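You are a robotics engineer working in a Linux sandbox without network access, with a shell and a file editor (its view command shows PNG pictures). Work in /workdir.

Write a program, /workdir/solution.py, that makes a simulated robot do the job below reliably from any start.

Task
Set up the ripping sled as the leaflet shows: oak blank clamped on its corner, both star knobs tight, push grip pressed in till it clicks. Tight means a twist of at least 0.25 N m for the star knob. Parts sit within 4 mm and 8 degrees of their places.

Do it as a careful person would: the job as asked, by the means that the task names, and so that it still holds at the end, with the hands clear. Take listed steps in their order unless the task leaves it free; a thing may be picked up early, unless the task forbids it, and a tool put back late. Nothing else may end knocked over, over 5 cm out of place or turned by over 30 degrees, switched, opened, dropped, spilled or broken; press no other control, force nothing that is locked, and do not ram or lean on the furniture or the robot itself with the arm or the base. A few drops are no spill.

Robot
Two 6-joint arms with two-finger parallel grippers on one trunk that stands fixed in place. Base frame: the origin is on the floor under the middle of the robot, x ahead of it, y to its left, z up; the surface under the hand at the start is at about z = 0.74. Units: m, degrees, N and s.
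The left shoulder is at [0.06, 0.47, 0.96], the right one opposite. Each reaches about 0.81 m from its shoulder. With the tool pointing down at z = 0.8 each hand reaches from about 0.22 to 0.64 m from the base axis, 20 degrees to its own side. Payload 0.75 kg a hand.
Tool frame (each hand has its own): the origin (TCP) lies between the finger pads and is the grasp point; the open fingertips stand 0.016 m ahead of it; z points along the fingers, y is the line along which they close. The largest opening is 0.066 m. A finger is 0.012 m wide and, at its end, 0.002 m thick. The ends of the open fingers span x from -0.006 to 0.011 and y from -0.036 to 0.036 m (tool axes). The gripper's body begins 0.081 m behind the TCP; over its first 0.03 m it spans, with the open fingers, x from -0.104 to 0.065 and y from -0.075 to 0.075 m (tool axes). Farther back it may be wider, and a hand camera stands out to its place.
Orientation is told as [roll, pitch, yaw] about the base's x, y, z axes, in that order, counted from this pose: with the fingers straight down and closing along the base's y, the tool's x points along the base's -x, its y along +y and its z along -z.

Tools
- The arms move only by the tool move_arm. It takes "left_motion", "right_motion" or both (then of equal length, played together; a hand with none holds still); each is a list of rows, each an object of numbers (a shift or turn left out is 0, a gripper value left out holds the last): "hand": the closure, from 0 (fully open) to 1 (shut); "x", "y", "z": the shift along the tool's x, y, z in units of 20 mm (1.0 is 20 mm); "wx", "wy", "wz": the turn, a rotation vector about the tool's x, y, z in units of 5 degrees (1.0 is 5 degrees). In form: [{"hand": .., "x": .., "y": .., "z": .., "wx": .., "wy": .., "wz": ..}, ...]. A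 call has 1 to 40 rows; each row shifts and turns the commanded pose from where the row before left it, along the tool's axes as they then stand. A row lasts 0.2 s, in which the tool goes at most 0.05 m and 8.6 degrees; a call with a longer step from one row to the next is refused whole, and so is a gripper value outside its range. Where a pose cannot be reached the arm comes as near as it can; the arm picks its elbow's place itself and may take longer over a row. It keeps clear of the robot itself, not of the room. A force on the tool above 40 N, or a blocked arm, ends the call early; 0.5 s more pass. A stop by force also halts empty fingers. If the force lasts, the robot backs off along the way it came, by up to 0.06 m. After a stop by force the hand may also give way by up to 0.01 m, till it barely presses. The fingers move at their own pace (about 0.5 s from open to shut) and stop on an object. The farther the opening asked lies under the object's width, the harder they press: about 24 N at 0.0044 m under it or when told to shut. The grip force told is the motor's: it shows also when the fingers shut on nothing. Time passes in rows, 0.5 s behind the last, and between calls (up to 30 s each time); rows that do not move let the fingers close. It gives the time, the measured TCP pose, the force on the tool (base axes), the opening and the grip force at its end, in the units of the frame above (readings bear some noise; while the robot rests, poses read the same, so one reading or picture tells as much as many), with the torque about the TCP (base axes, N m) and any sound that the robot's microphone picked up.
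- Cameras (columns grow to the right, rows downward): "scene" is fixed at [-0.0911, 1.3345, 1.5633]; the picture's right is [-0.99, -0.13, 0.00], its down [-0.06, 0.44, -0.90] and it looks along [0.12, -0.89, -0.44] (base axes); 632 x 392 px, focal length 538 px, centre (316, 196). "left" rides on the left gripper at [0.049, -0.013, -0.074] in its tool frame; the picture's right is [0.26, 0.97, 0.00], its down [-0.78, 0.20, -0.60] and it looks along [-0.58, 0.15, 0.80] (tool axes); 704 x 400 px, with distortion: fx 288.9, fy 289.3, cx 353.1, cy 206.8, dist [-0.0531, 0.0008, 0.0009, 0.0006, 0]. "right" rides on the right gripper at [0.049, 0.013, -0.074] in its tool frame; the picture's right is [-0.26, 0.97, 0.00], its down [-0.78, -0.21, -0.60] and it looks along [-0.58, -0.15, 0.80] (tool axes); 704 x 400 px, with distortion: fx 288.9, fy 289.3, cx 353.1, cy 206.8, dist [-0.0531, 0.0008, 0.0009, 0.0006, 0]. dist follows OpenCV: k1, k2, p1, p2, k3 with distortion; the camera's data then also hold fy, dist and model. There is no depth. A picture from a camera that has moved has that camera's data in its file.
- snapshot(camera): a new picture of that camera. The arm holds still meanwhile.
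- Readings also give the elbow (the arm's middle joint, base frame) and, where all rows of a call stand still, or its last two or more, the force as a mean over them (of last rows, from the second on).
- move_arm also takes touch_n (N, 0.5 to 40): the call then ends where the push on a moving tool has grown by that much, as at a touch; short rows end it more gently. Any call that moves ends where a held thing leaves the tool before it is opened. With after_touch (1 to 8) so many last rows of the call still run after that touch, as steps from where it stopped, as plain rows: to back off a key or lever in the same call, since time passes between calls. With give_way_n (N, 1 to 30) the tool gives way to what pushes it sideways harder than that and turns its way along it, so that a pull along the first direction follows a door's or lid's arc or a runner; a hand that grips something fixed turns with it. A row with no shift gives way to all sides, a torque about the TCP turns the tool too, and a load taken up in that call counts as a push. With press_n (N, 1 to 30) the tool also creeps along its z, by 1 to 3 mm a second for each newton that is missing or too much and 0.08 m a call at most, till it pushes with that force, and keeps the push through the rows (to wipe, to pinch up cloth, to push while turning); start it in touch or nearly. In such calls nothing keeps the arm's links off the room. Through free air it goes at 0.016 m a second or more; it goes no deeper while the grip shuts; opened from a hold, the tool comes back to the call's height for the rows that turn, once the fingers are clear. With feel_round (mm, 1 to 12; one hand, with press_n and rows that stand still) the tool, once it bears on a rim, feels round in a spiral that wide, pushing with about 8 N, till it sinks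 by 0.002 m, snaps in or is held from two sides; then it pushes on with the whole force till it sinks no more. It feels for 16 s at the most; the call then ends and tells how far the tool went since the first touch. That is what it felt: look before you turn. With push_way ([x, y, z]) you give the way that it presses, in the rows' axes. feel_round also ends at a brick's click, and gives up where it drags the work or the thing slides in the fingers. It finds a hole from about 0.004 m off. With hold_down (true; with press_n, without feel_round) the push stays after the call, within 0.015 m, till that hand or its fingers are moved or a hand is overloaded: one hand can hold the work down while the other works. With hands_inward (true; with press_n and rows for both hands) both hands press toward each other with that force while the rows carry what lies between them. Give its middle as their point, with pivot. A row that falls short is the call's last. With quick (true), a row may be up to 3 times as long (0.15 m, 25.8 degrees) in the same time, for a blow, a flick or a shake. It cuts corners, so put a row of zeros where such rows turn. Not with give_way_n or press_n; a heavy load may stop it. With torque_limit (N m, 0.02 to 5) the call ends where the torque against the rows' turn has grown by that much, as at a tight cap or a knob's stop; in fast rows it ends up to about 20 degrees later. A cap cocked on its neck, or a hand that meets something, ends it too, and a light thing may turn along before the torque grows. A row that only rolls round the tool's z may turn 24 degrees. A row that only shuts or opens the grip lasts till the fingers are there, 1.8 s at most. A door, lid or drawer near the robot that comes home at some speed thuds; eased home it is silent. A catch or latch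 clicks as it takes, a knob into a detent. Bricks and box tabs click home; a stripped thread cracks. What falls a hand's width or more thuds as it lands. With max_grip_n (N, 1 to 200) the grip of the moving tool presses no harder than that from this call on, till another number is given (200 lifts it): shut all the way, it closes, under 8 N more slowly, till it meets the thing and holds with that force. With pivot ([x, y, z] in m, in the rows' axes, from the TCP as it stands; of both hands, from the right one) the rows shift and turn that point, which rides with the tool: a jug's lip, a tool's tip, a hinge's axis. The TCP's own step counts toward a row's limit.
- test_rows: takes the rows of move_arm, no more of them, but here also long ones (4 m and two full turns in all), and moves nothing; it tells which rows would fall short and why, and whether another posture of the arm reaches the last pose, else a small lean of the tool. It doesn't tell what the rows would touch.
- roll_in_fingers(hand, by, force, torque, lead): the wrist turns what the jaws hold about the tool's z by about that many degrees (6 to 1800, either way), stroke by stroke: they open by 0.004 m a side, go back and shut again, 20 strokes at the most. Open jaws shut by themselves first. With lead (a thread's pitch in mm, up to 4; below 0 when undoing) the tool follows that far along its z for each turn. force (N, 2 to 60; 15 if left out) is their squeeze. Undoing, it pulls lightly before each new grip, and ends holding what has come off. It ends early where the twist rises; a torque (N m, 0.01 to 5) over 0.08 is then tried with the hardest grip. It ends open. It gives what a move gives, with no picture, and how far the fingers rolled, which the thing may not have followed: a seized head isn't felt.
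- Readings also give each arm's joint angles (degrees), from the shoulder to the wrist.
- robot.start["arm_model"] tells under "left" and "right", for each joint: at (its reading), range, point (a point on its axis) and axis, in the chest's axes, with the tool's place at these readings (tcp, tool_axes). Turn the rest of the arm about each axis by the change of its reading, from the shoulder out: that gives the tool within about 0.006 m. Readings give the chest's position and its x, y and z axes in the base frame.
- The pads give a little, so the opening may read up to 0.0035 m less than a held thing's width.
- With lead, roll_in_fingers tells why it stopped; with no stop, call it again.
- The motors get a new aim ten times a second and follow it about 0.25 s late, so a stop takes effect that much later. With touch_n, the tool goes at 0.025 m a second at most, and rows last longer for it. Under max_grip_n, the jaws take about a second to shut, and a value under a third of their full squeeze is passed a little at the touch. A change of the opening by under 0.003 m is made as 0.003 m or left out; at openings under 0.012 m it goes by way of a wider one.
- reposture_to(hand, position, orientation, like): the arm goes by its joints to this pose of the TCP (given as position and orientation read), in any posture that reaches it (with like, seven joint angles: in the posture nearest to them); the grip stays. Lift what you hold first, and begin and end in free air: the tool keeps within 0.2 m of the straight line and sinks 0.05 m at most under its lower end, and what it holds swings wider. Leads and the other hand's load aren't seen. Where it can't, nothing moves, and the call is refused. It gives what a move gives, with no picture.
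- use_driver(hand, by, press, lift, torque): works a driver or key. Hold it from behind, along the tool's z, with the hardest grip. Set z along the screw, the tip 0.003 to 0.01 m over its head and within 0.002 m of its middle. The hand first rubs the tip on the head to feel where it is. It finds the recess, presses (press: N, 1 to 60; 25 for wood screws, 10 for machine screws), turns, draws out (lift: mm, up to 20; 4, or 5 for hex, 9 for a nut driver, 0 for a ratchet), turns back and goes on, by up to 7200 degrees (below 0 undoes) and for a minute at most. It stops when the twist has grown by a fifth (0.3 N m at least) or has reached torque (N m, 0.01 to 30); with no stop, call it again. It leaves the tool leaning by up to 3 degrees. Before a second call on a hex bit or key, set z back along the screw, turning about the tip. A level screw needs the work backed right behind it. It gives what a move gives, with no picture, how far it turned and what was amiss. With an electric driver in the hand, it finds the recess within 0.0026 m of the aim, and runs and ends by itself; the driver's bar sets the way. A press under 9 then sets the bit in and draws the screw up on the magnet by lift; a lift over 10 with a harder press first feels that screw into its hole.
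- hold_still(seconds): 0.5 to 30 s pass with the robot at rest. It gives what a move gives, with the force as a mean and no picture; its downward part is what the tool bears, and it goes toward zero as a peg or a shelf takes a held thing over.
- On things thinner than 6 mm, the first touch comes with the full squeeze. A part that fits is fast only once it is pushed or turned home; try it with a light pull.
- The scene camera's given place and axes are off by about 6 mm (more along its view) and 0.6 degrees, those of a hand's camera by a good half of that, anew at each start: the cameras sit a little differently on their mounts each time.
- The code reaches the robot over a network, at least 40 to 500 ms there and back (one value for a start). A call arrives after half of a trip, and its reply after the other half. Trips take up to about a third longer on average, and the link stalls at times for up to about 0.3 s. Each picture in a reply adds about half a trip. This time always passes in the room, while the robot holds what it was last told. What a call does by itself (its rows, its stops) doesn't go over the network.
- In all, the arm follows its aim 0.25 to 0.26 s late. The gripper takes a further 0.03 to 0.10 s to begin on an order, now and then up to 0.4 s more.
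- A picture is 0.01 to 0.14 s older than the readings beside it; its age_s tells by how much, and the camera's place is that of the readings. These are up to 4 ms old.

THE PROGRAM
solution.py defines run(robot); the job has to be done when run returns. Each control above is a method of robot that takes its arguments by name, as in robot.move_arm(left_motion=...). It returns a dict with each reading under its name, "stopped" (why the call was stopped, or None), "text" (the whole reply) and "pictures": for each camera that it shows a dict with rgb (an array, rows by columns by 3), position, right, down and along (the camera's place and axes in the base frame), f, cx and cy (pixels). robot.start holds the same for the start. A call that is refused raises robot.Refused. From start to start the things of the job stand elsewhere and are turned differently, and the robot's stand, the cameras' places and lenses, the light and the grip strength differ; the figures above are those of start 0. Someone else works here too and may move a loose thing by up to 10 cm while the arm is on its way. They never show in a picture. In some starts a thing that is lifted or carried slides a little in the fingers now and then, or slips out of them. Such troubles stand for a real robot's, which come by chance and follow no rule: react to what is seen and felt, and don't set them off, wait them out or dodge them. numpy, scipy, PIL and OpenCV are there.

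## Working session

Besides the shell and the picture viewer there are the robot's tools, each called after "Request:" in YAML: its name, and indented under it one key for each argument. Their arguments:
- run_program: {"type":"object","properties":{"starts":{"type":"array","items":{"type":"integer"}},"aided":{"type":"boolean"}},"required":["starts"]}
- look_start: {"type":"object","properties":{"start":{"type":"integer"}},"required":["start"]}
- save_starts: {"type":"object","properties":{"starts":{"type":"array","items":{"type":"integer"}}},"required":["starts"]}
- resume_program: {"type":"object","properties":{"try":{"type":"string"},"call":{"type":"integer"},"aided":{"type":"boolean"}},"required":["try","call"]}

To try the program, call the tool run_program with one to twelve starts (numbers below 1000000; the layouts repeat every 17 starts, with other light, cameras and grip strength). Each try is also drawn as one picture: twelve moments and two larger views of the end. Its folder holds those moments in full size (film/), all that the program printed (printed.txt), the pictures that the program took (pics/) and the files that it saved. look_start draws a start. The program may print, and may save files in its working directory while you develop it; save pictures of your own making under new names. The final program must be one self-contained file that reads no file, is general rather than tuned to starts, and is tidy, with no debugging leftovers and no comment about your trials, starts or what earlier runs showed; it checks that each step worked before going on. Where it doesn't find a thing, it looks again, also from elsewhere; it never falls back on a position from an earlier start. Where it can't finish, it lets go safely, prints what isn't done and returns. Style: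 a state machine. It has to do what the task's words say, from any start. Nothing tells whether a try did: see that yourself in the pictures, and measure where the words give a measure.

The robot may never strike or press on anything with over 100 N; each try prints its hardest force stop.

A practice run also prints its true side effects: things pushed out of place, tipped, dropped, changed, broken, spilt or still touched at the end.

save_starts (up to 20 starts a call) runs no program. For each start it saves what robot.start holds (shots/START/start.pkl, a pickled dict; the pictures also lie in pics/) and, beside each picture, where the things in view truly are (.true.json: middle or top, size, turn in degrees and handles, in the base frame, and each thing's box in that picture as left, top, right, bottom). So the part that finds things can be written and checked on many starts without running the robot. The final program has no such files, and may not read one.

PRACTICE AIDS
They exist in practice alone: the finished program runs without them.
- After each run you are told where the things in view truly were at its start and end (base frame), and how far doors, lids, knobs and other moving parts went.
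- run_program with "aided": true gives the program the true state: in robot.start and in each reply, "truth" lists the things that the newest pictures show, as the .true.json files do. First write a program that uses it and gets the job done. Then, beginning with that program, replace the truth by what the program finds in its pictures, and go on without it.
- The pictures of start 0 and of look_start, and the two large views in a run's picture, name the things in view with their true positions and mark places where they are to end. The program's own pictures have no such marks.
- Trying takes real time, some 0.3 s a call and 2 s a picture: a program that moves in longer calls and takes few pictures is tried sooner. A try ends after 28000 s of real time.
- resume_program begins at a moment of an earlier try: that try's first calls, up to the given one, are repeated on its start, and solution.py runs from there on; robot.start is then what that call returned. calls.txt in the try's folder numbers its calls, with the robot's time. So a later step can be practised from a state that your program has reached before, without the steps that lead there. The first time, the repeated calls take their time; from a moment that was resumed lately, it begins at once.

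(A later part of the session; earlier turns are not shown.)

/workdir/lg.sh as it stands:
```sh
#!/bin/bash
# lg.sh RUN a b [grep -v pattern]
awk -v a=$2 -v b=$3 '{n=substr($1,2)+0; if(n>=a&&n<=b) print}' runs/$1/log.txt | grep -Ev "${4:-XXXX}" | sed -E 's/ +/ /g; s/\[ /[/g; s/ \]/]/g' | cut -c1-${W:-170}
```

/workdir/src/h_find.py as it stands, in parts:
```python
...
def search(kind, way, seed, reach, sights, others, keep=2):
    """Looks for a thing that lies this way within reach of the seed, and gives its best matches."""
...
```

Request:
run_program:
  starts: [142,143,145,146,147,151]

```text
start 142: the program ran to its end; ended at 1287 s after 769 calls; force stops 0; side effects: none; picture: runs/029_start142/film.png
truly, at the start (base frame, m): vee block middle [0.378, 0.324, 0.755], turned -131.0 degrees; end stop middle [0.394, 0.247, 0.766], turned 39.0 degrees; heel post middle [0.351, -0.091, 0.777], turned 126.0 degrees; clamp bar middle [0.499, 0.379, 0.748], turned 43.0 degrees; washer middle [0.329, -0.159, 0.753], turned -88.0 degrees; vee block middle [0.399, 0.474, 0.755], turned 52.0 degrees; end stop middle [0.691, 0.221, 0.766], turned -140.0 degrees; heel post middle [0.625, -0.156, 0.777], turned 156.0 degrees; clamp bar middle [0.606, 0.103, 0.748], turned -14.0 degrees; washer middle [0.374, -0.16, 0.753], turned -90.0 degrees; short oak blank middle [0.334, 0.091, 0.755], turned 111.0 degrees; star knob middle [0.418, -0.077, 0.751], turned -86.0 degrees; star knob middle [0.619, -0.078, 0.751], turned 4.0 degrees; push grip middle [0.463, -0.205, 0.76], turned -44.0 degrees; ripping sled middle [0.492, 0.125, 0.79], turned -90.0 degrees; rubber ring middle [0.538, 0.532, 0.744], turned -90.0 degrees
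truly, at the end (base frame, m): vee block middle [0.453, 0.058, 0.768], turned 89.0 degrees; end stop middle [0.458, 0.257, 0.773], turned 90.0 degrees; heel post middle [0.533, 0.196, 0.785], turned 93.0 degrees; clamp bar middle [0.494, 0.197, 0.818], turned -92.0 degrees; washer middle [0.721, 0.006, 0.741], turned 112.0 degrees; vee block middle [0.457, 0.198, 0.768], turned 89.0 degrees; heel post middle [0.529, 0.056, 0.785], turned 102.0 degrees; clamp bar middle [0.346, -0.025, 0.748], turned -59.0 degrees; washer middle [0.35, -0.022, 0.757], turned 172.0 degrees; short oak blank middle [0.455, 0.128, 0.79], turned 89.0 degrees; star knob middle [0.418, -0.077, 0.751], turned -86.0 degrees; star knob middle [0.619, -0.078, 0.751], turned 4.0 degrees; push grip middle [0.525, 0.126, 0.787], turned 169.0 degrees; rubber ring middle [0.538, 0.532, 0.744], turned -90.0 degrees; rubber ring middle [0.538, 0.6, 0.744], turned -90.0 degrees; rubber ring middle [0.602, 0.532, 0.744], turned -90.0 degrees
Not done: washer, washer, star knob, star knob (the spot on the table isn't free)
[95] TROUBLE the vee block isn't in its seat 
[137] TROUBLE the vee block isn't where it was 
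[516]    SLID clamp bar 0.82 224 [ 3.3  0.7  4.4 -0.8 -0.4 -2.2] [0.6, 0.72, 0.82, 0.82]
[613] TROUBLE stopped in row 6 (left hand): the held thing left the tool; the commanded pose is now the measured one 
[650] TROUBLE stopped in row 30 (left hand): the held thing left the tool; the commanded pose is now the measured one 
[684] TROUBLE the spot on the table isn't free 
[694] TROUBLE the spot on the table isn't free 
[704] TROUBLE the spot on the table isn't free 
[714] TROUBLE the spot on the table isn't free 
[724] TROUBLE the spot on the table isn't free 
[734] TROUBLE the spot on the table isn't free 
[744] TROUBLE the spot on the table isn't free 
[754] TROUBLE the spot on the table isn't free 
[764] TROUBLE the spot on the table isn't free 
[769] END cpu 162 t 1287

start 143: the program ran to its end; ended at 2125 s after 1123 calls; force stops 0; side effects: none; picture: runs/029_start143/film.png
truly, at the start (base frame, m): vee block middle [0.563, 0.169, 0.755], turned 105.0 degrees; end stop middle [0.489, 0.151, 0.766], turned 89.0 degrees; heel post middle [0.68, -0.137, 0.777], turned 50.0 degrees; clamp bar middle [0.632, 0.201, 0.748], turned 11.0 degrees; washer middle [0.322, -0.31, 0.753], turned -90.0 degrees; vee block middle [0.365, 0.269, 0.755], turned 70.0 degrees; end stop middle [0.427, 0.177, 0.766], turned -26.0 degrees; heel post middle [0.623, -0.026, 0.777], turned 104.0 degrees; clamp bar middle [0.539, 0.277, 0.748], turned 128.0 degrees; washer middle [0.374, -0.308, 0.753], turned -93.0 degrees; short oak blank middle [0.332, 0.059, 0.755], turned -73.0 degrees; star knob middle [0.595, -0.245, 0.751], turned -164.0 degrees; star knob middle [0.357, -0.23, 0.751], turned -121.0 degrees; push grip middle [0.661, -0.333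, 0.755], turned -36.0 degrees; ripping sled middle [0.492, -0.025, 0.79], turned -90.0 degrees; rubber ring middle [0.538, 0.382, 0.744], turned -90.0 degrees
truly, at the end (base frame, m): vee block middle [0.478, 0.035, 0.768], turned 84.0 degrees; end stop middle [0.485, 0.094, 0.773], turned 84.0 degrees; heel post middle [0.537, -0.113, 0.785], turned 28.0 degrees; clamp bar middle [0.5, -0.109, 0.818], turned -96.0 degrees; washer middle [0.504, -0.109, 0.827], turned 88.0 degrees; vee block middle [0.462, -0.104, 0.768], turned 84.0 degrees; end stop middle [0.456, -0.163, 0.773], turned 84.0 degrees; heel post middle [0.553, 0.026, 0.785], turned -172.0 degrees; clamp bar middle [0.516, 0.03, 0.818], turned -97.0 degrees; washer middle [0.52, 0.03, 0.827], turned 140.0 degrees; short oak blank middle [0.47, -0.033, 0.79], turned -96.0 degrees; star knob middle [0.52, 0.03, 0.84], turned 99.0 degrees; star knob middle [0.504, -0.109, 0.84], turned 152.0 degrees; push grip middle [0.54, -0.043, 0.787], turned 161.0 degrees; rubber ring middle [0.538, 0.45, 0.744], turned -90.0 degrees; rubber ring middle [0.538, 0.518, 0.744], turned -90.0 degrees
The sled is set up.
[804]    TWIST 0.53 after 5.33 in all 2228.29
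[1100]    TWIST 0.55 after 22.20 in all 2444.79
[1119]    TWIST 0.52 after 5.31 in all 2233.61
[1123] END cpu 104 t 2125

start 145: the program ran to its end; ended at 1793 s after 1069 calls; force stops 0; side effects: none; picture: runs/029_start145/film.png
truly, at the start (base frame, m): vee block middle [0.354, 0.341, 0.755], turned -141.0 degrees; end stop middle [0.627, 0.013, 0.766], turned -126.0 degrees; heel post middle [0.637, -0.292, 0.777], turned 83.0 degrees; clamp bar middle [0.511, 0.136, 0.748], turned -98.0 degrees; washer middle [0.329, -0.359, 0.753], turned -94.0 degrees; vee block middle [0.34, 0.227, 0.755], turned -64.0 degrees; end stop middle [0.368, -0.013, 0.766], turned 136.0 degrees; heel post middle [0.583, -0.286, 0.777], turned -115.0 degrees; clamp bar middle [0.532, 0.218, 0.748], turned 98.0 degrees; washer middle [0.376, -0.357, 0.753], turned -92.0 degrees; short oak blank middle [0.336, -0.189, 0.755], turned 73.0 degrees; star knob middle [0.433, -0.283, 0.751], turned -151.0 degrees; star knob middle [0.633, -0.217, 0.751], turned 1.0 degrees; push grip middle [0.649, -0.125, 0.755], turned 70.0 degrees; ripping sled middle [0.492, -0.075, 0.79], turned -90.0 degrees; rubber ring middle [0.538, 0.332, 0.744], turned -90.0 degrees
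truly, at the end (base frame, m): vee block middle [0.456, -0.148, 0.768], turned -90.0 degrees; end stop middle [0.458, 0.051, 0.773], turned -91.0 degrees; heel post middle [0.533, -0.009, 0.785], turned -7.0 degrees; clamp bar middle [0.495, -0.009, 0.818], turned -89.0 degrees; washer middle [0.499, -0.009, 0.827], turned 101.0 degrees; vee block middle [0.457, -0.008, 0.768], turned 90.0 degrees; end stop middle [0.455, -0.206, 0.773], turned -91.0 degrees; heel post middle [0.532, -0.148, 0.785], turned -27.0 degrees; clamp bar middle [0.494, -0.148, 0.818], turned -90.0 degrees; washer middle [0.497, -0.149, 0.827], turned 102.0 degrees; short oak blank middle [0.457, -0.077, 0.79], turned 90.0 degrees; star knob middle [0.498, -0.148, 0.84], turned 84.0 degrees; star knob middle [0.499, -0.008, 0.84], turned -138.0 degrees; push grip middle [0.527, -0.079, 0.787], turned 168.0 degrees; rubber ring middle [0.538, 0.4, 0.744], turned -90.0 degrees; rubber ring middle [0.538, 0.332, 0.744], turned -90.0 degrees
The sled is set up.
[353]    SLID blank 0.77 128 [-4.3  0.   1.  -1.1  0.3  0.4] [0.64, 0.77, 0.77, 0.77]
[699]    TWIST 0.12 after 49.03 in all 2067.23
[725]    TWIST 0.51 after 20.48 in all 2210.23
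[1050]    TWIST 0.75 after 4.51 in all 2289.58
[1065]    TWIST 0.53 after 5.10 in all 2215.33
[1069] END cpu 86 t 1792

start 146: the program ran to its end; ended at 2040 s after 1192 calls; force stops 0; side effects: none; picture: runs/029_start146/film.png
truly, at the start (base frame, m): vee block middle [0.302, 0.225, 0.755], turned 43.0 degrees; end stop middle [0.596, 0.093, 0.766], turned 131.0 degrees; heel post middle [0.432, -0.171, 0.777], turned -120.0 degrees; clamp bar middle [0.606, 0.21, 0.748], turned -167.0 degrees; washer middle [0.333, -0.259, 0.753], turned -89.0 degrees; vee block middle [0.503, 0.364, 0.755], turned -31.0 degrees; end stop middle [0.307, 0.41, 0.766], turned -154.0 degrees; heel post middle [0.694, -0.087, 0.777], turned 6.0 degrees; clamp bar middle [0.451, 0.259, 0.748], turned 97.0 degrees; washer middle [0.376, -0.254, 0.752], turned -92.0 degrees; short oak blank middle [0.368, 0.1, 0.755], turned 90.0 degrees; star knob middle [0.355, -0.195, 0.751], turned 154.0 degrees; star knob middle [0.507, -0.181, 0.751], turned -24.0 degrees; push grip middle [0.605, -0.197, 0.755], turned -109.0 degrees; ripping sled middle [0.492, 0.025, 0.79], turned -90.0 degrees; rubber ring middle [0.538, 0.432, 0.744], turned -90.0 degrees
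truly, at the end (base frame, m): vee block middle [0.456, 0.088, 0.768], turned -92.0 degrees; end stop middle [0.448, -0.111, 0.773], turned 88.0 degrees; heel post middle [0.532, 0.085, 0.785], turned 179.0 degrees; clamp bar middle [0.488, -0.053, 0.818], turned -93.0 degrees; vee block middle [0.45, -0.052, 0.768], turned 88.0 degrees; end stop middle [0.459, 0.147, 0.773], turned -92.0 degrees; heel post middle [0.526, -0.055, 0.785], turned 65.0 degrees; clamp bar middle [0.493, 0.086, 0.818], turned -92.0 degrees; washer middle [0.498, 0.086, 0.827], turned -140.0 degrees; short oak blank middle [0.453, 0.018, 0.79], turned 88.0 degrees; star knob middle [0.498, 0.086, 0.84], turned 146.0 degrees; star knob middle [0.492, -0.053, 0.84], turned 75.0 degrees; push grip middle [0.523, 0.015, 0.787], turned -174.0 degrees; rubber ring middle [0.538, 0.432, 0.744], turned -90.0 degrees; rubber ring middle [0.538, 0.5, 0.744], turned -90.0 degrees; rubber ring middle [0.538, 0.568, 0.744], turned -90.0 degrees
The sled is set up.
[228] TROUBLE the end stop isn't in its seat 
[582] TROUBLE stopped in row 6 (right hand): the held thing left the tool; the commanded pose is now the measured one 
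[616] TROUBLE stopped in row 5 (right hand): the held thing left the tool; the commanded pose is now the measured one 
[912]    TWIST 0.54 after 37.95 in all 2235.23
[1139]    TWIST 0.08 after 48.70 in all 2065.81
[1172]    TWIST 0.57 after 4.62 in all 2283.65
[1188]    TWIST 0.55 after 8.50 in all 2243.73
[1192] END cpu 125 t 2040

start 147: the program ran to its end; ended at 1559 s after 983 calls; force stops 0; side effects: none; picture: runs/029_start147/film.png
truly, at the start (base frame, m): vee block middle [0.322, 0.097, 0.755], turned 154.0 degrees; end stop middle [0.623, -0.124, 0.766], turned 33.0 degrees; heel post middle [0.596, -0.218, 0.777], turned 42.0 degrees; clamp bar middle [0.651, 0.133, 0.748], turned -3.0 degrees; washer middle [0.322, -0.41, 0.753], turned -90.0 degrees; vee block middle [0.533, 0.183, 0.755], turned -92.0 degrees; end stop middle [0.296, 0.257, 0.766], turned 128.0 degrees; heel post middle [0.528, -0.457, 0.777], turned 104.0 degrees; clamp bar middle [0.417, 0.109, 0.748], turned -142.0 degrees; washer middle [0.381, -0.408, 0.753], turned -98.0 degrees; short oak blank middle [0.361, -0.09, 0.755], turned 85.0 degrees; star knob middle [0.309, -0.274, 0.751], turned -44.0 degrees; star knob middle [0.391, -0.336, 0.751], turned 62.0 degrees; push grip middle [0.633, -0.324, 0.755], turned -24.0 degrees; ripping sled middle [0.492, -0.125, 0.79], turned -90.0 degrees; rubber ring middle [0.538, 0.282, 0.744], turned -90.0 degrees
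truly, at the end (base frame, m): vee block middle [0.455, -0.195, 0.768], turned 90.0 degrees; end stop middle [0.455, -0.253, 0.773], turned 90.0 degrees; heel post middle [0.531, -0.054, 0.785], turned -59.0 degrees; clamp bar middle [0.493, -0.055, 0.818], turned -88.0 degrees; washer middle [0.497, -0.195, 0.827], turned -66.0 degrees; vee block middle [0.455, -0.055, 0.768], turned -90.0 degrees; end stop middle [0.455, 0.005, 0.773], turned -90.0 degrees; heel post middle [0.531, -0.194, 0.785], turned 179.0 degrees; clamp bar middle [0.493, -0.195, 0.818], turned -88.0 degrees; short oak blank middle [0.455, -0.125, 0.79], turned 90.0 degrees; star knob middle [0.497, -0.194, 0.84], turned -101.0 degrees; star knob middle [0.497, -0.054, 0.84], turned -14.0 degrees; push grip middle [0.525, -0.124, 0.787], turned -149.0 degrees; rubber ring middle [0.538, 0.418, 0.744], turned -90.0 degrees; rubber ring middle [0.538, 0.35, 0.744], turned -90.0 degrees; rubber ring middle [0.538, 0.282, 0.744], turned -90.0 degrees
The sled is set up.
[194]    SLID push grip 0.69 127 [ -9.8  -0.1   2.5   0.  -13.7   0. ] [0.14, 0.69, 0.69, 0.68]
[702]    TWIST 0.56 after 24.88 in all 2230.09
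[957]    TWIST 0.53 after 44.84 in all 2248.62
[979]    TWIST 0.53 after 31.79 in all 2261.88
[983] END cpu 93 t 1559

start 151: the program ran to its end; ended at 1890 s after 1037 calls; force stops 0; side effects: none; picture: runs/029_start151/film.png
truly, at the start (base frame, m): vee block middle [0.563, 0.194, 0.755], turned -11.0 degrees; end stop middle [0.345, 0.157, 0.766], turned -142.0 degrees; heel post middle [0.643, -0.189, 0.777], turned -75.0 degrees; clamp bar middle [0.377, 0.302, 0.748], turned 11.0 degrees; washer middle [0.327, -0.309, 0.753], turned -100.0 degrees; vee block middle [0.402, 0.398, 0.755], turned 143.0 degrees; end stop middle [0.476, 0.192, 0.766], turned -163.0 degrees; heel post middle [0.625, -0.05, 0.777], turned -76.0 degrees; clamp bar middle [0.642, 0.066, 0.748], turned -135.0 degrees; washer middle [0.378, -0.31, 0.753], turned -90.0 degrees; short oak blank middle [0.334, -0.039, 0.755], turned 77.0 degrees; star knob middle [0.327, -0.232, 0.751], turned 15.0 degrees; star knob middle [0.518, -0.241, 0.751], turned 125.0 degrees; push grip middle [0.691, -0.336, 0.755], turned -13.0 degrees; rubber ring middle [0.538, 0.382, 0.744], turned -90.0 degrees; rubber ring middle [0.602, 0.382, 0.744], turned -90.0 degrees
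truly, at the end (base frame, m): end stop middle [0.451, -0.155, 0.773], turned -89.0 degrees; heel post middle [0.525, -0.094, 0.785], turned -73.0 degrees; clamp bar middle [0.483, 0.044, 0.818], turned -87.0 degrees; washer middle [0.491, -0.096, 0.827], turned 114.0 degrees; end stop middle [0.444, 0.102, 0.773], turned -88.0 degrees; heel post middle [0.521, 0.046, 0.785], turned -46.0 degrees; clamp bar middle [0.486, -0.096, 0.818], turned -87.0 degrees; washer middle [0.487, 0.044, 0.827], turned 126.0 degrees; short oak blank middle [0.448, -0.027, 0.79], turned -88.0 degrees; star knob middle [0.491, -0.095, 0.84], turned 101.0 degrees; star knob middle [0.487, 0.045, 0.84], turned 12.0 degrees; push grip middle [0.517, -0.025, 0.787], turned 147.0 degrees; rubber ring middle [0.538, 0.45, 0.744], turned -90.0 degrees; rubber ring middle [0.538, 0.518, 0.744], turned -90.0 degrees; rubber ring middle [0.538, 0.382, 0.744], turned -90.0 degrees; rubber ring middle [0.602, 0.45, 0.744], turned -90.0 degrees
The sled is set up.
[724]    TWIST 0.44 after 44.76 in all 2218.93
[942]    TWIST 0.10 after 48.20 in all 1927.57
[985]    TWIST 0.08 after 48.48 in all 2118.65
[1010]    TWIST 0.55 after 20.42 in all 2203.63
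[1033]    TWIST 0.52 after 18.45 in all 2237.38
[1037] END cpu 94 t 1890
```

```bash
cd /workdir && W=170 ./lg.sh 029_start142 596 700 "grep -v settled"
```

```text
[599] askew 0.96 0.96 [-0.4 -0.3 0. -0.2 -0.1 -0.]
[599] locate washer 0.96 0.84 104 [-0.4 -0.3 0. -0. -0. -0.]
[599] CHOOSE t 966
[599] PLAN washer [327.9 -164.2 752.9] left tilt 30 > 30 pad [-0. 0. 3.] cost 4.48 to [502.3 190.1 825.9]
[599] FETCH t 966
[602] askew 0.75 0.76 [-0.4 -0.1 -0.4 1.2 0.7 0.]
[602] locate washer 0.75 0.64 104 [-0.4 -0. -0.1 0. 0. -0.]
[605] askew 0.73 0.74 [0.3 -0.1 -0.4 0.9 -0.7 -0.]
[605] locate washer 0.73 0.67 208 [0.3 -0.1 -0.2 0. -0. -0.]
[611] settled [0.1 0.3 -0.4 0.2 0.2 -0.2] 5
[612] grip 22.80 of 24.00 tool moved [0.4 0.6 -0.5 -0. 0.3 -0.2]
[613] TROUBLE stopped in row 6 (left hand): the held thing left the tool; the commanded pose is now the measured one 
[613] RECOVER t 989
[616] WRITE_OFF t 992
[616] CHOOSE t 992
[616] SEEK t 992
[624] suspect 0.75904185 [324.6 -145.5 744.6] lying 0
[624] suspect 0.39073527 [407. -89. 764.9] lying 0
[631] examined 0.8258233 0.89 [325.1 -145.3 743.] lying 0 up [0. 0. 1.]
[631] CHOOSE t 1026
[631] PLAN washer [325.1 -145.3 743.] left tilt 29 > 30 pad [0. 0. 6.2] cost 10.53 to [502.3 190.1 825.9]
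[631] FETCH t 1026
[635] askew 0.98 0.95 [0. 0.3 2.4 -1. -0.4 -0.]
[635] locate washer 0.95 0.83 104 [0. 0.3 2.4 -1. -0.4 -0.]
[638] askew 0.83 0.82 [-0. -0.4 2.1 -4.1 1. 0.]
[638] locate washer 0.82 0.75 208 [-0. -0.4 2.1 -4.1 1. 0.]
[646] settled [-1.7 -0.7 -0.4 0.5 -0.1 -0.] 6
[648] grip 21.10 of 24.00 tool moved [-2.4 -5.7 -1.2 0.3 0.3 0.1]
[649] CARRY t 1062
[650] HEARD thud
[650] TROUBLE stopped in row 30 (left hand): the held thing left the tool; the commanded pose is now the measured one 
[650] RECOVER t 1069
[652] WRITE_OFF t 1070
[652] CHOOSE t 1070
[652] SEEK t 1070
[666] examined 0.6591163 0.77 [441.5 124.4 778.3] lying 1 up [0.4 0.9 -0.2]
[666] CHOOSE t 1099
[666] PLAN washer [501.9 50.5 827.8] left tilt 12 ~ 12 pad [0. 0. 6.2] cost 24.26 to [350. -25. 738.9]
[666] FETCH t 1099
[669] askew 0.00 0.94 [0. -0.1 -0.4 -0.5 -0.5 0.]
[669] locate washer 0.94 0.80 94 [0. -0.1 -0.4 -0.5 -0.5 0.]
[672] askew 0.00 0.89 [0.1 0. 0.2 0. -0.1 -0.]
[672] locate washer 0.89 0.82 188 [0.1 0. 0.2 0. -0.1 -0.]
[673] settled [0.5 0.5 0.8 -0.1 -0.3 0.2] 0
[675] grip 26.40 of 24.00 tool moved [3.3 -0.5 5.5 0.3 0.9 -0.1]
[676] CARRY t 1143
[678] behold washer 0.91 78 [-1.6 -0. -1.2 -1.2 0.5 0.2] [0.91, 0.89, 0.77, 0.89]
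[678] SET_DOWN t 1146
[682] settled [-2.8 2.2 -11.2 0.9 0.6 -0.2] 2
[684] lower [2.8 -2.8 15.2] [0.3 -0.9 -0.2] [0. 1.3 0.6 0.4 0. 0.]
[684] set down [3.4 2. 15.2 0.3 -0.9 -0.2]
[684] TROUBLE the spot on the table isn't free 
[684] RECOVER t 1157
[685] PUT_ASIDE t 1158
[686] CARRY t 1160
[688] behold washer 0.89 78 [-0.2 0.1 -0.7 -0.8 -0.3 0.1] [0.89, 0.89, 0.85, 0.8]
[688] SET_DOWN t 1162
[692] settled [-2.2 2.5 -11.6 0.5 0.6 -0.1] 2
[694] lower [2.1 -2.4 15.5] [0.4 -0.8 0.1] [0. 1.4 0.3 0.3 0.3 0.]
[694] set down [2.9 1.4 15.5 0.4 -0.8 0.1]
[694] TROUBLE the spot on the table isn't free 
[694] RECOVER t 1172
[695] PUT_ASIDE t 1173
[696] CARRY t 1175
[698] behold washer 0.89 78 [-0.1 -0. -0.3 -0.4 -0.1 0.1] [0.89, 0.89, 0.83, 0.84]
[698] SET_DOWN t 1177
```

View /workdir/runs/029_start142/film.png

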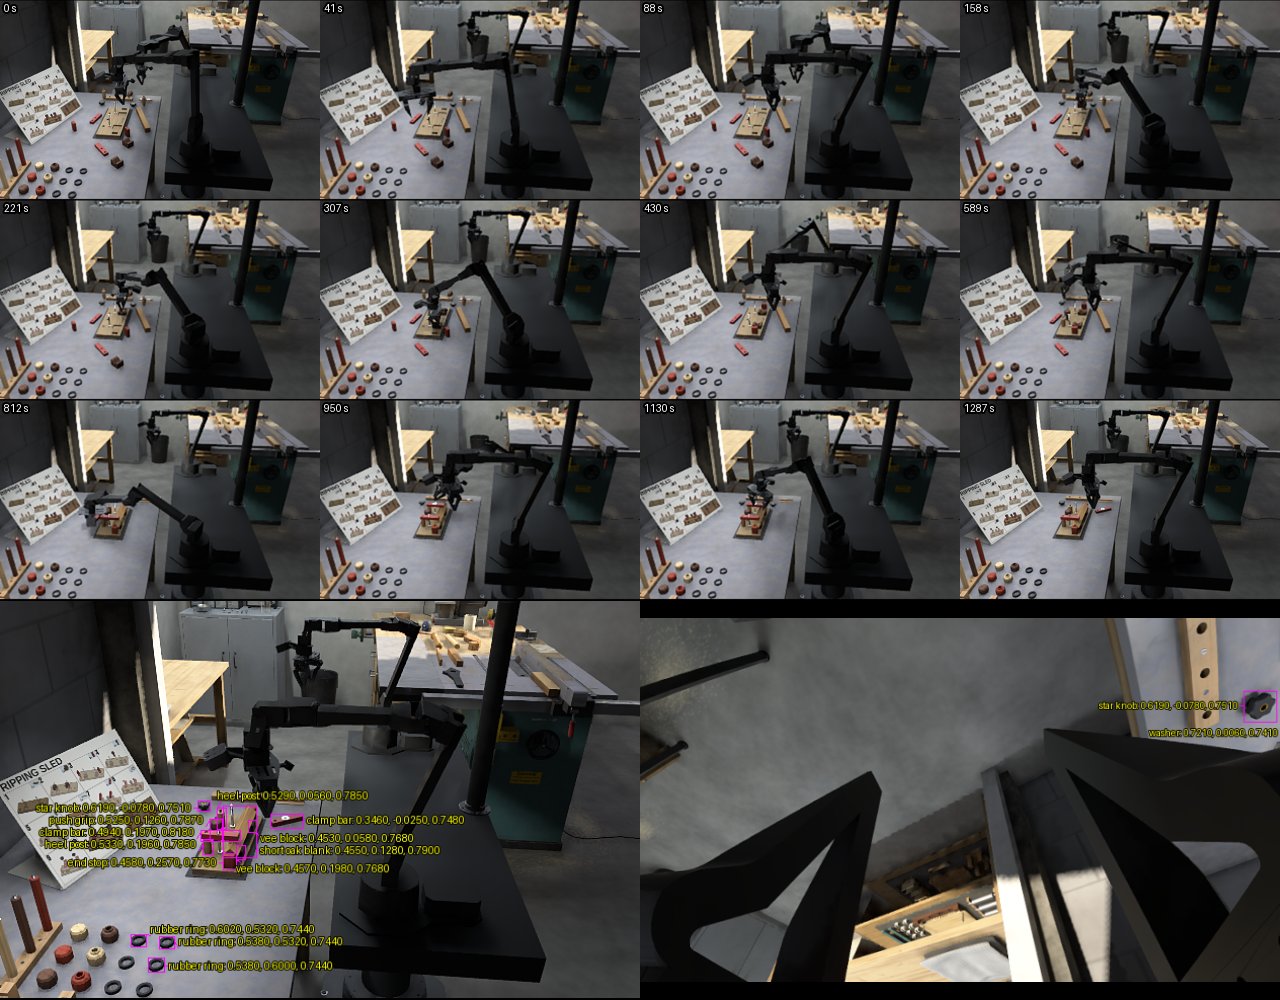

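```bash
cd /workdir && cat show.py | head -40; ./py show.py 029_start142 654,656,658,662,664,666,672,678 2 0.9; W=170 ./lg.sh 029_start146 565 660 "grep -v -e settled -e askew" | head -70
```

```text
"""show.py RUN n1,n2,tag,... [cols] [scale] [crop]"""
from dev import *
from e_parts import *
K={k.name:k for k in KINDS+[SLED]}
log=pickle.load(open('runs/'+sys.argv[1]+'/log.pkl','rb'))
tags=sys.argv[2].split(','); ims=[]; first=min(c['n'] for c in log['calls']+log['pics'])-1
import glob
for d in log['pics']:
    if d['tag'] in tags or str(d['n']) in tags:
        if 'jpg' in d: bgr=cv2.imdecode(d['jpg'],1)
        else:
            import json
            f=min(glob.glob(f"runs/{sys.argv[1]}/pics/*_{d['side']}.json"),key=lambda f:norm(np.array(json.load(open(f))['position'])-d['meta']['position'])); bgr=cv2.imread(f[:-4]+'png')
        v=View(dict(d['meta'],rgb=bgr[...,::-1])); v.free=free_pixels(v,d['seat'],d['w'])
        im=draw(v,[(K[k].shape,inv(d['cam'])@P) for k,P in d['items']] if 'raw' not in tags else [],float(sys.argv[4]) if len(sys.argv)>4 else 1,.65,eval(sys.argv[5]) if len(sys.argv)>5 else (100,0,604,300))
        cv2.putText(im,f"{d['n']} {d['tag']}",(5,18),0,.6,(0,0,255),2); ims.append(im)
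mont(ims,'v/a.png',int(sys.argv[3]) if len(sys.argv)>3 else 3)
[565] behold washer 0.92 64 [0. 0. -0. -0.1 -0.1 -0.] [0.92, 0.92, 0.89, 0.62]
[565] sled 0.73 273 [-0.1 -0.6 -0.5 0. 0.1 -0.1]
[565] IN [0.4 0.5 3.8] [0.1 -0.1 0.1]
[568] CHECK t 927
[571] sled 0.71 383 [0.3 0.4 0.1 0.1 0. 0.]
[571] SEATED? washer 0.96 95 [-0.2 -0. 0. -0. 0. 0.] free 0.97 [-0.2 0. 0.6 -0.2 0.3 -0.]
[571] TICK t 929
[571] DONE washer
[571] CHOOSE t 929
[571] PLAN washer [381.1 -250. 750.9] right tilt 14 > 42 pad [-0. 0. 5.2] cost 8.77 to [499.7 95.1 825.9]
[571] FETCH t 929
[574] askew 0.00 0.66 [-0.1 0.8 0.3 -1.1 1.1 -0.4]
[574] locate washer 0.66 0.55 104 [-0.1 0.8 0.3 -1.1 1.1 -0.4]
[577] askew 0.00 0.72 [-0.5 0.2 0.3 0.1 -0. 0.]
[577] locate washer 0.72 0.63 208 [-0.5 0.2 0.3 0.1 -0. 0.]
[578] settled [-0.3 0.2 -0.5 0.1 0.1 0.1] 0
[580] grip 21.50 of 24.00 tool moved [0.1 5.3 2.4 -1.3 0.4 -0.2]
[581] CARRY t 951
[582] HEARD thud
[582] TROUBLE stopped in row 6 (right hand): the held thing left the tool; the commanded pose is now the measured one 
[582] RECOVER t 954
[584] WRITE_OFF t 955
[584] CHOOSE t 955
[584] SEEK t 955
[591] suspect 0.753695 [361.9 -83.1 741.5] lying 0
[598] examined 0.49279922 0.59 [361.9 -82.6 740.4] lying 0 up [0.1 -0. 1.]
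[598] CHOOSE t 983
[598] PLAN washer [361.9 -82.6 740.4] right tilt 2 ~ 6 pad [0. 0. 6.2] cost 24.37 to [325. 0. 738.9]
[598] FETCH t 983
[601] askew 0.53 0.54 [-0.9 -0.6 -1. -0.2 1. -0.]
[601] locate washer 0.53 0.43 104 [-0.7 -0.7 -0.1 -0. -0. -0.]
[604] askew 0.53 0.59 [-0.4 0.1 -1.4 1.3 3.4 0.]
[604] locate washer 0.59 0.52 208 [-0.4 0.1 -1.4 1.3 3.4 0.]
[612] settled [1.6 1.6 -1.3 -0. -0.2 -0.1] 6
[614] grip 21.20 of 24.00 tool moved [0.4 6.9 -1. -0.5 -0.4 0.5]
[615] CARRY t 1013
[616] TROUBLE stopped in row 5 (right hand): the held thing left the tool; the commanded pose is now the measured one 
[616] RECOVER t 1015
[618] WRITE_OFF t 1016
[618] CHOOSE t 1016
[618] SEEK t 1016
[626] suspect 0.7886828 [359.3 -43. 741.2] lying 0
[634] examined 0.7389952 0.83 [359.1 -43.1 741.5] lying 0 up [0. -0. 1.]
[634] CHOOSE t 1054
[634] PLAN washer [359.1 -43.1 741.5] left tilt 7 > 6 pad [0. 0. 5.2] cost 6.35 to [499.7 95.1 825.9]
[634] FETCH t 1054
[638] askew 0.97 0.97 [-0.1 0.5 0.3 -0.4 0.5 -0.]
[638] locate washer 0.97 0.85 104 [-0. 0.4 0. -0. 0. -0.]
[638] CHOOSE t 1067
[638] PLAN washer [359.1 -42.7 740.9] left tilt 0 > 0 pad [0. 0. 5.2] cost 7.45 to [499.7 95.1 825.9]
[638] FETCH t 1067
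[641] askew 0.55 0.56 [-0.5 -0.1 -1.6 -1.1 0.6 0.]
[641] locate washer 0.55 0.43 104 [-0.2 -0.1 -0.2 -0. -0. -0.]
[644] askew 0.55 0.59 [-0.1 0.3 -0.9 2. 3. 0.]
[644] locate washer 0.55 0.48 208 [0.2 0.3 -0.1 0. 0. 0.]
[646] settled [0.7 0.1 1. -0.1 -0.1 -0.] 1
[648] grip 22.80 of 24.00 tool moved [-0.7 0.5 1. -0. -0. -0.]
[649] CARRY t 1096
[651] behold washer 0.76 79 [0.6 -0.3 -0. -0.4 -1.9 -0.] [0.76, 0.76, 0.71, 0.76]
[651] sled 0.79 332 [-0.1 0.8 -0.3 0. 0. -0.1]
[651] INSERT t 1098
[653] behold washer 0.72 79 [-0. -0. -0.5 -0.3 2.4 -0.] [0.72, 0.72, 0.71, 0.7]
[653] sled 0.81 251 [-0.7 0. -0.1 0.1 0. -0.]
```

```bash
cd /workdir && cat > t47.py <<'EOF'
import glob,re,collections
picks=collections.Counter(); slips=collections.defaultdict(list)
for f in sorted(glob.glob('runs/*/log.txt')):
    run=f.split('/')[1]; n=int(run[:3])
    if n<20 or n in (23,24,25): continue
    kind=None; plan=''; grip=''; state=''
    for l in open(f):
        m=re.match(r'\[(\d+)\] PLAN (\D+?) \[.*?\] (.*) cost',l)
        if m: kind=m.group(2); plan=m.group(3)
        m=re.match(r'\[\d+\] ([A-Z_]+) t ',l)
        if m: state=m.group(1)
        if ' grip ' in l and ' of ' in l and state=='FETCH': picks[kind]+=1; grip=l.strip()
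        if 'left the tool' in l: slips[kind].append((run,state,re.search(r'row \d+',l).group(0),plan,grip))
print(picks)
for k,v in slips.items():
    print(k,len(v),'of',picks[k])
    for s in v: print('   ',*s)
EOF
./py t47.py
```

```text
Counter({'vee block': 112, 'washer': 93, 'clamp bar': 73, 'end stop': 65, 'heel post': 61, 'star knob': 45, 'blank': 41, 'push grip': 37})
star knob 2 of 45
    021_start112 SCREW row 4 right tilt 18 > 18 pad [ 0. -0. 18.] [604]    grip 37.80 of 38.50 tool moved [ 0.8 -1.9  0.9  0.4 -0.2  0.3]
    029_start143 SCREW row 6 right tilt 36 > 36 pad [ 0.  0. 18.] [818]    grip 37.00 of 38.50 tool moved [ 0.2 -1.  -0.8 -0.1 -0.3 -0.1]
vee block 2 of 112
    022_start133 FETCH row 7 left tilt 0 > 0 pad [ 0.  0. 15.] [69]    grip 35.10 of 36.00 tool moved [ 0.1  0.1  0.4 -0.1 -0.2  0.1]
    022_start134 FETCH row 6 left tilt 0 > 0 pad [ 0.  0. 15.] [72]    grip 35.10 of 36.00 tool moved [-0.3  0.3 -1.5 -0.4 -0.4 -0.3]
washer 7 of 93
    022_start134 CARRY row 11 right tilt 29 > 30 pad [0. 0. 3.] [1540]    grip 21.30 of 24.00 tool moved [ 0.3  0.9 -1.4  0.   0.4  0.2]
    022_start134 SET_DOWN row 6 left tilt 0 ~ 0 pad [0. 0. 5.] [2465]    grip 21.60 of 24.00 tool moved [-0.5  0.8  0.2 -0.1 -0.1 -0.1]
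    026_start138 CARRY row 18 right tilt 3 > 0 pad [0. 0. 3.] [511]    grip 21.30 of 24.00 tool moved [ 0.7  0.8 -0.3 -0.1 -0.  -0.2]
    029_start142 FETCH row 6 left tilt 30 > 30 pad [-0.  0.  3.] [612]    grip 22.80 of 24.00 tool moved [ 0.4  0.6 -0.5 -0.   0.3 -0.2]
    029_start142 CARRY row 30 left tilt 29 > 30 pad [0.  0.  6.2] [648]    grip 21.10 of 24.00 tool moved [-2.4 -5.7 -1.2  0.3  0.3  0.1]
    029_start146 CARRY row 6 right tilt 14 > 42 pad [-0.   0.   5.2] [580]    grip 21.50 of 24.00 tool moved [ 0.1  5.3  2.4 -1.3  0.4 -0.2]
    029_start146 CARRY row 5 right tilt 2 ~ 6 pad [0.  0.  6.2] [614]    grip 21.20 of 24.00 tool moved [ 0.4  6.9 -1.  -0.5 -0.4  0.5]
clamp bar 2 of 73
    026_start138 FETCH row 6 left tilt 30 > 30 pad [-22.    0.    8.5] [366]    grip 23.10 of 24.00 tool moved [-1.  -0.3 -0.4  0.1  0.2  0.1]
    026_start141 FETCH row 7 left tilt 6 ~ 6 pad [0.  0.  8.5] [506]    grip 23.50 of 24.00 tool moved [ 0.8 -0.2 -1.  -0.4  0.8  0.1]
```

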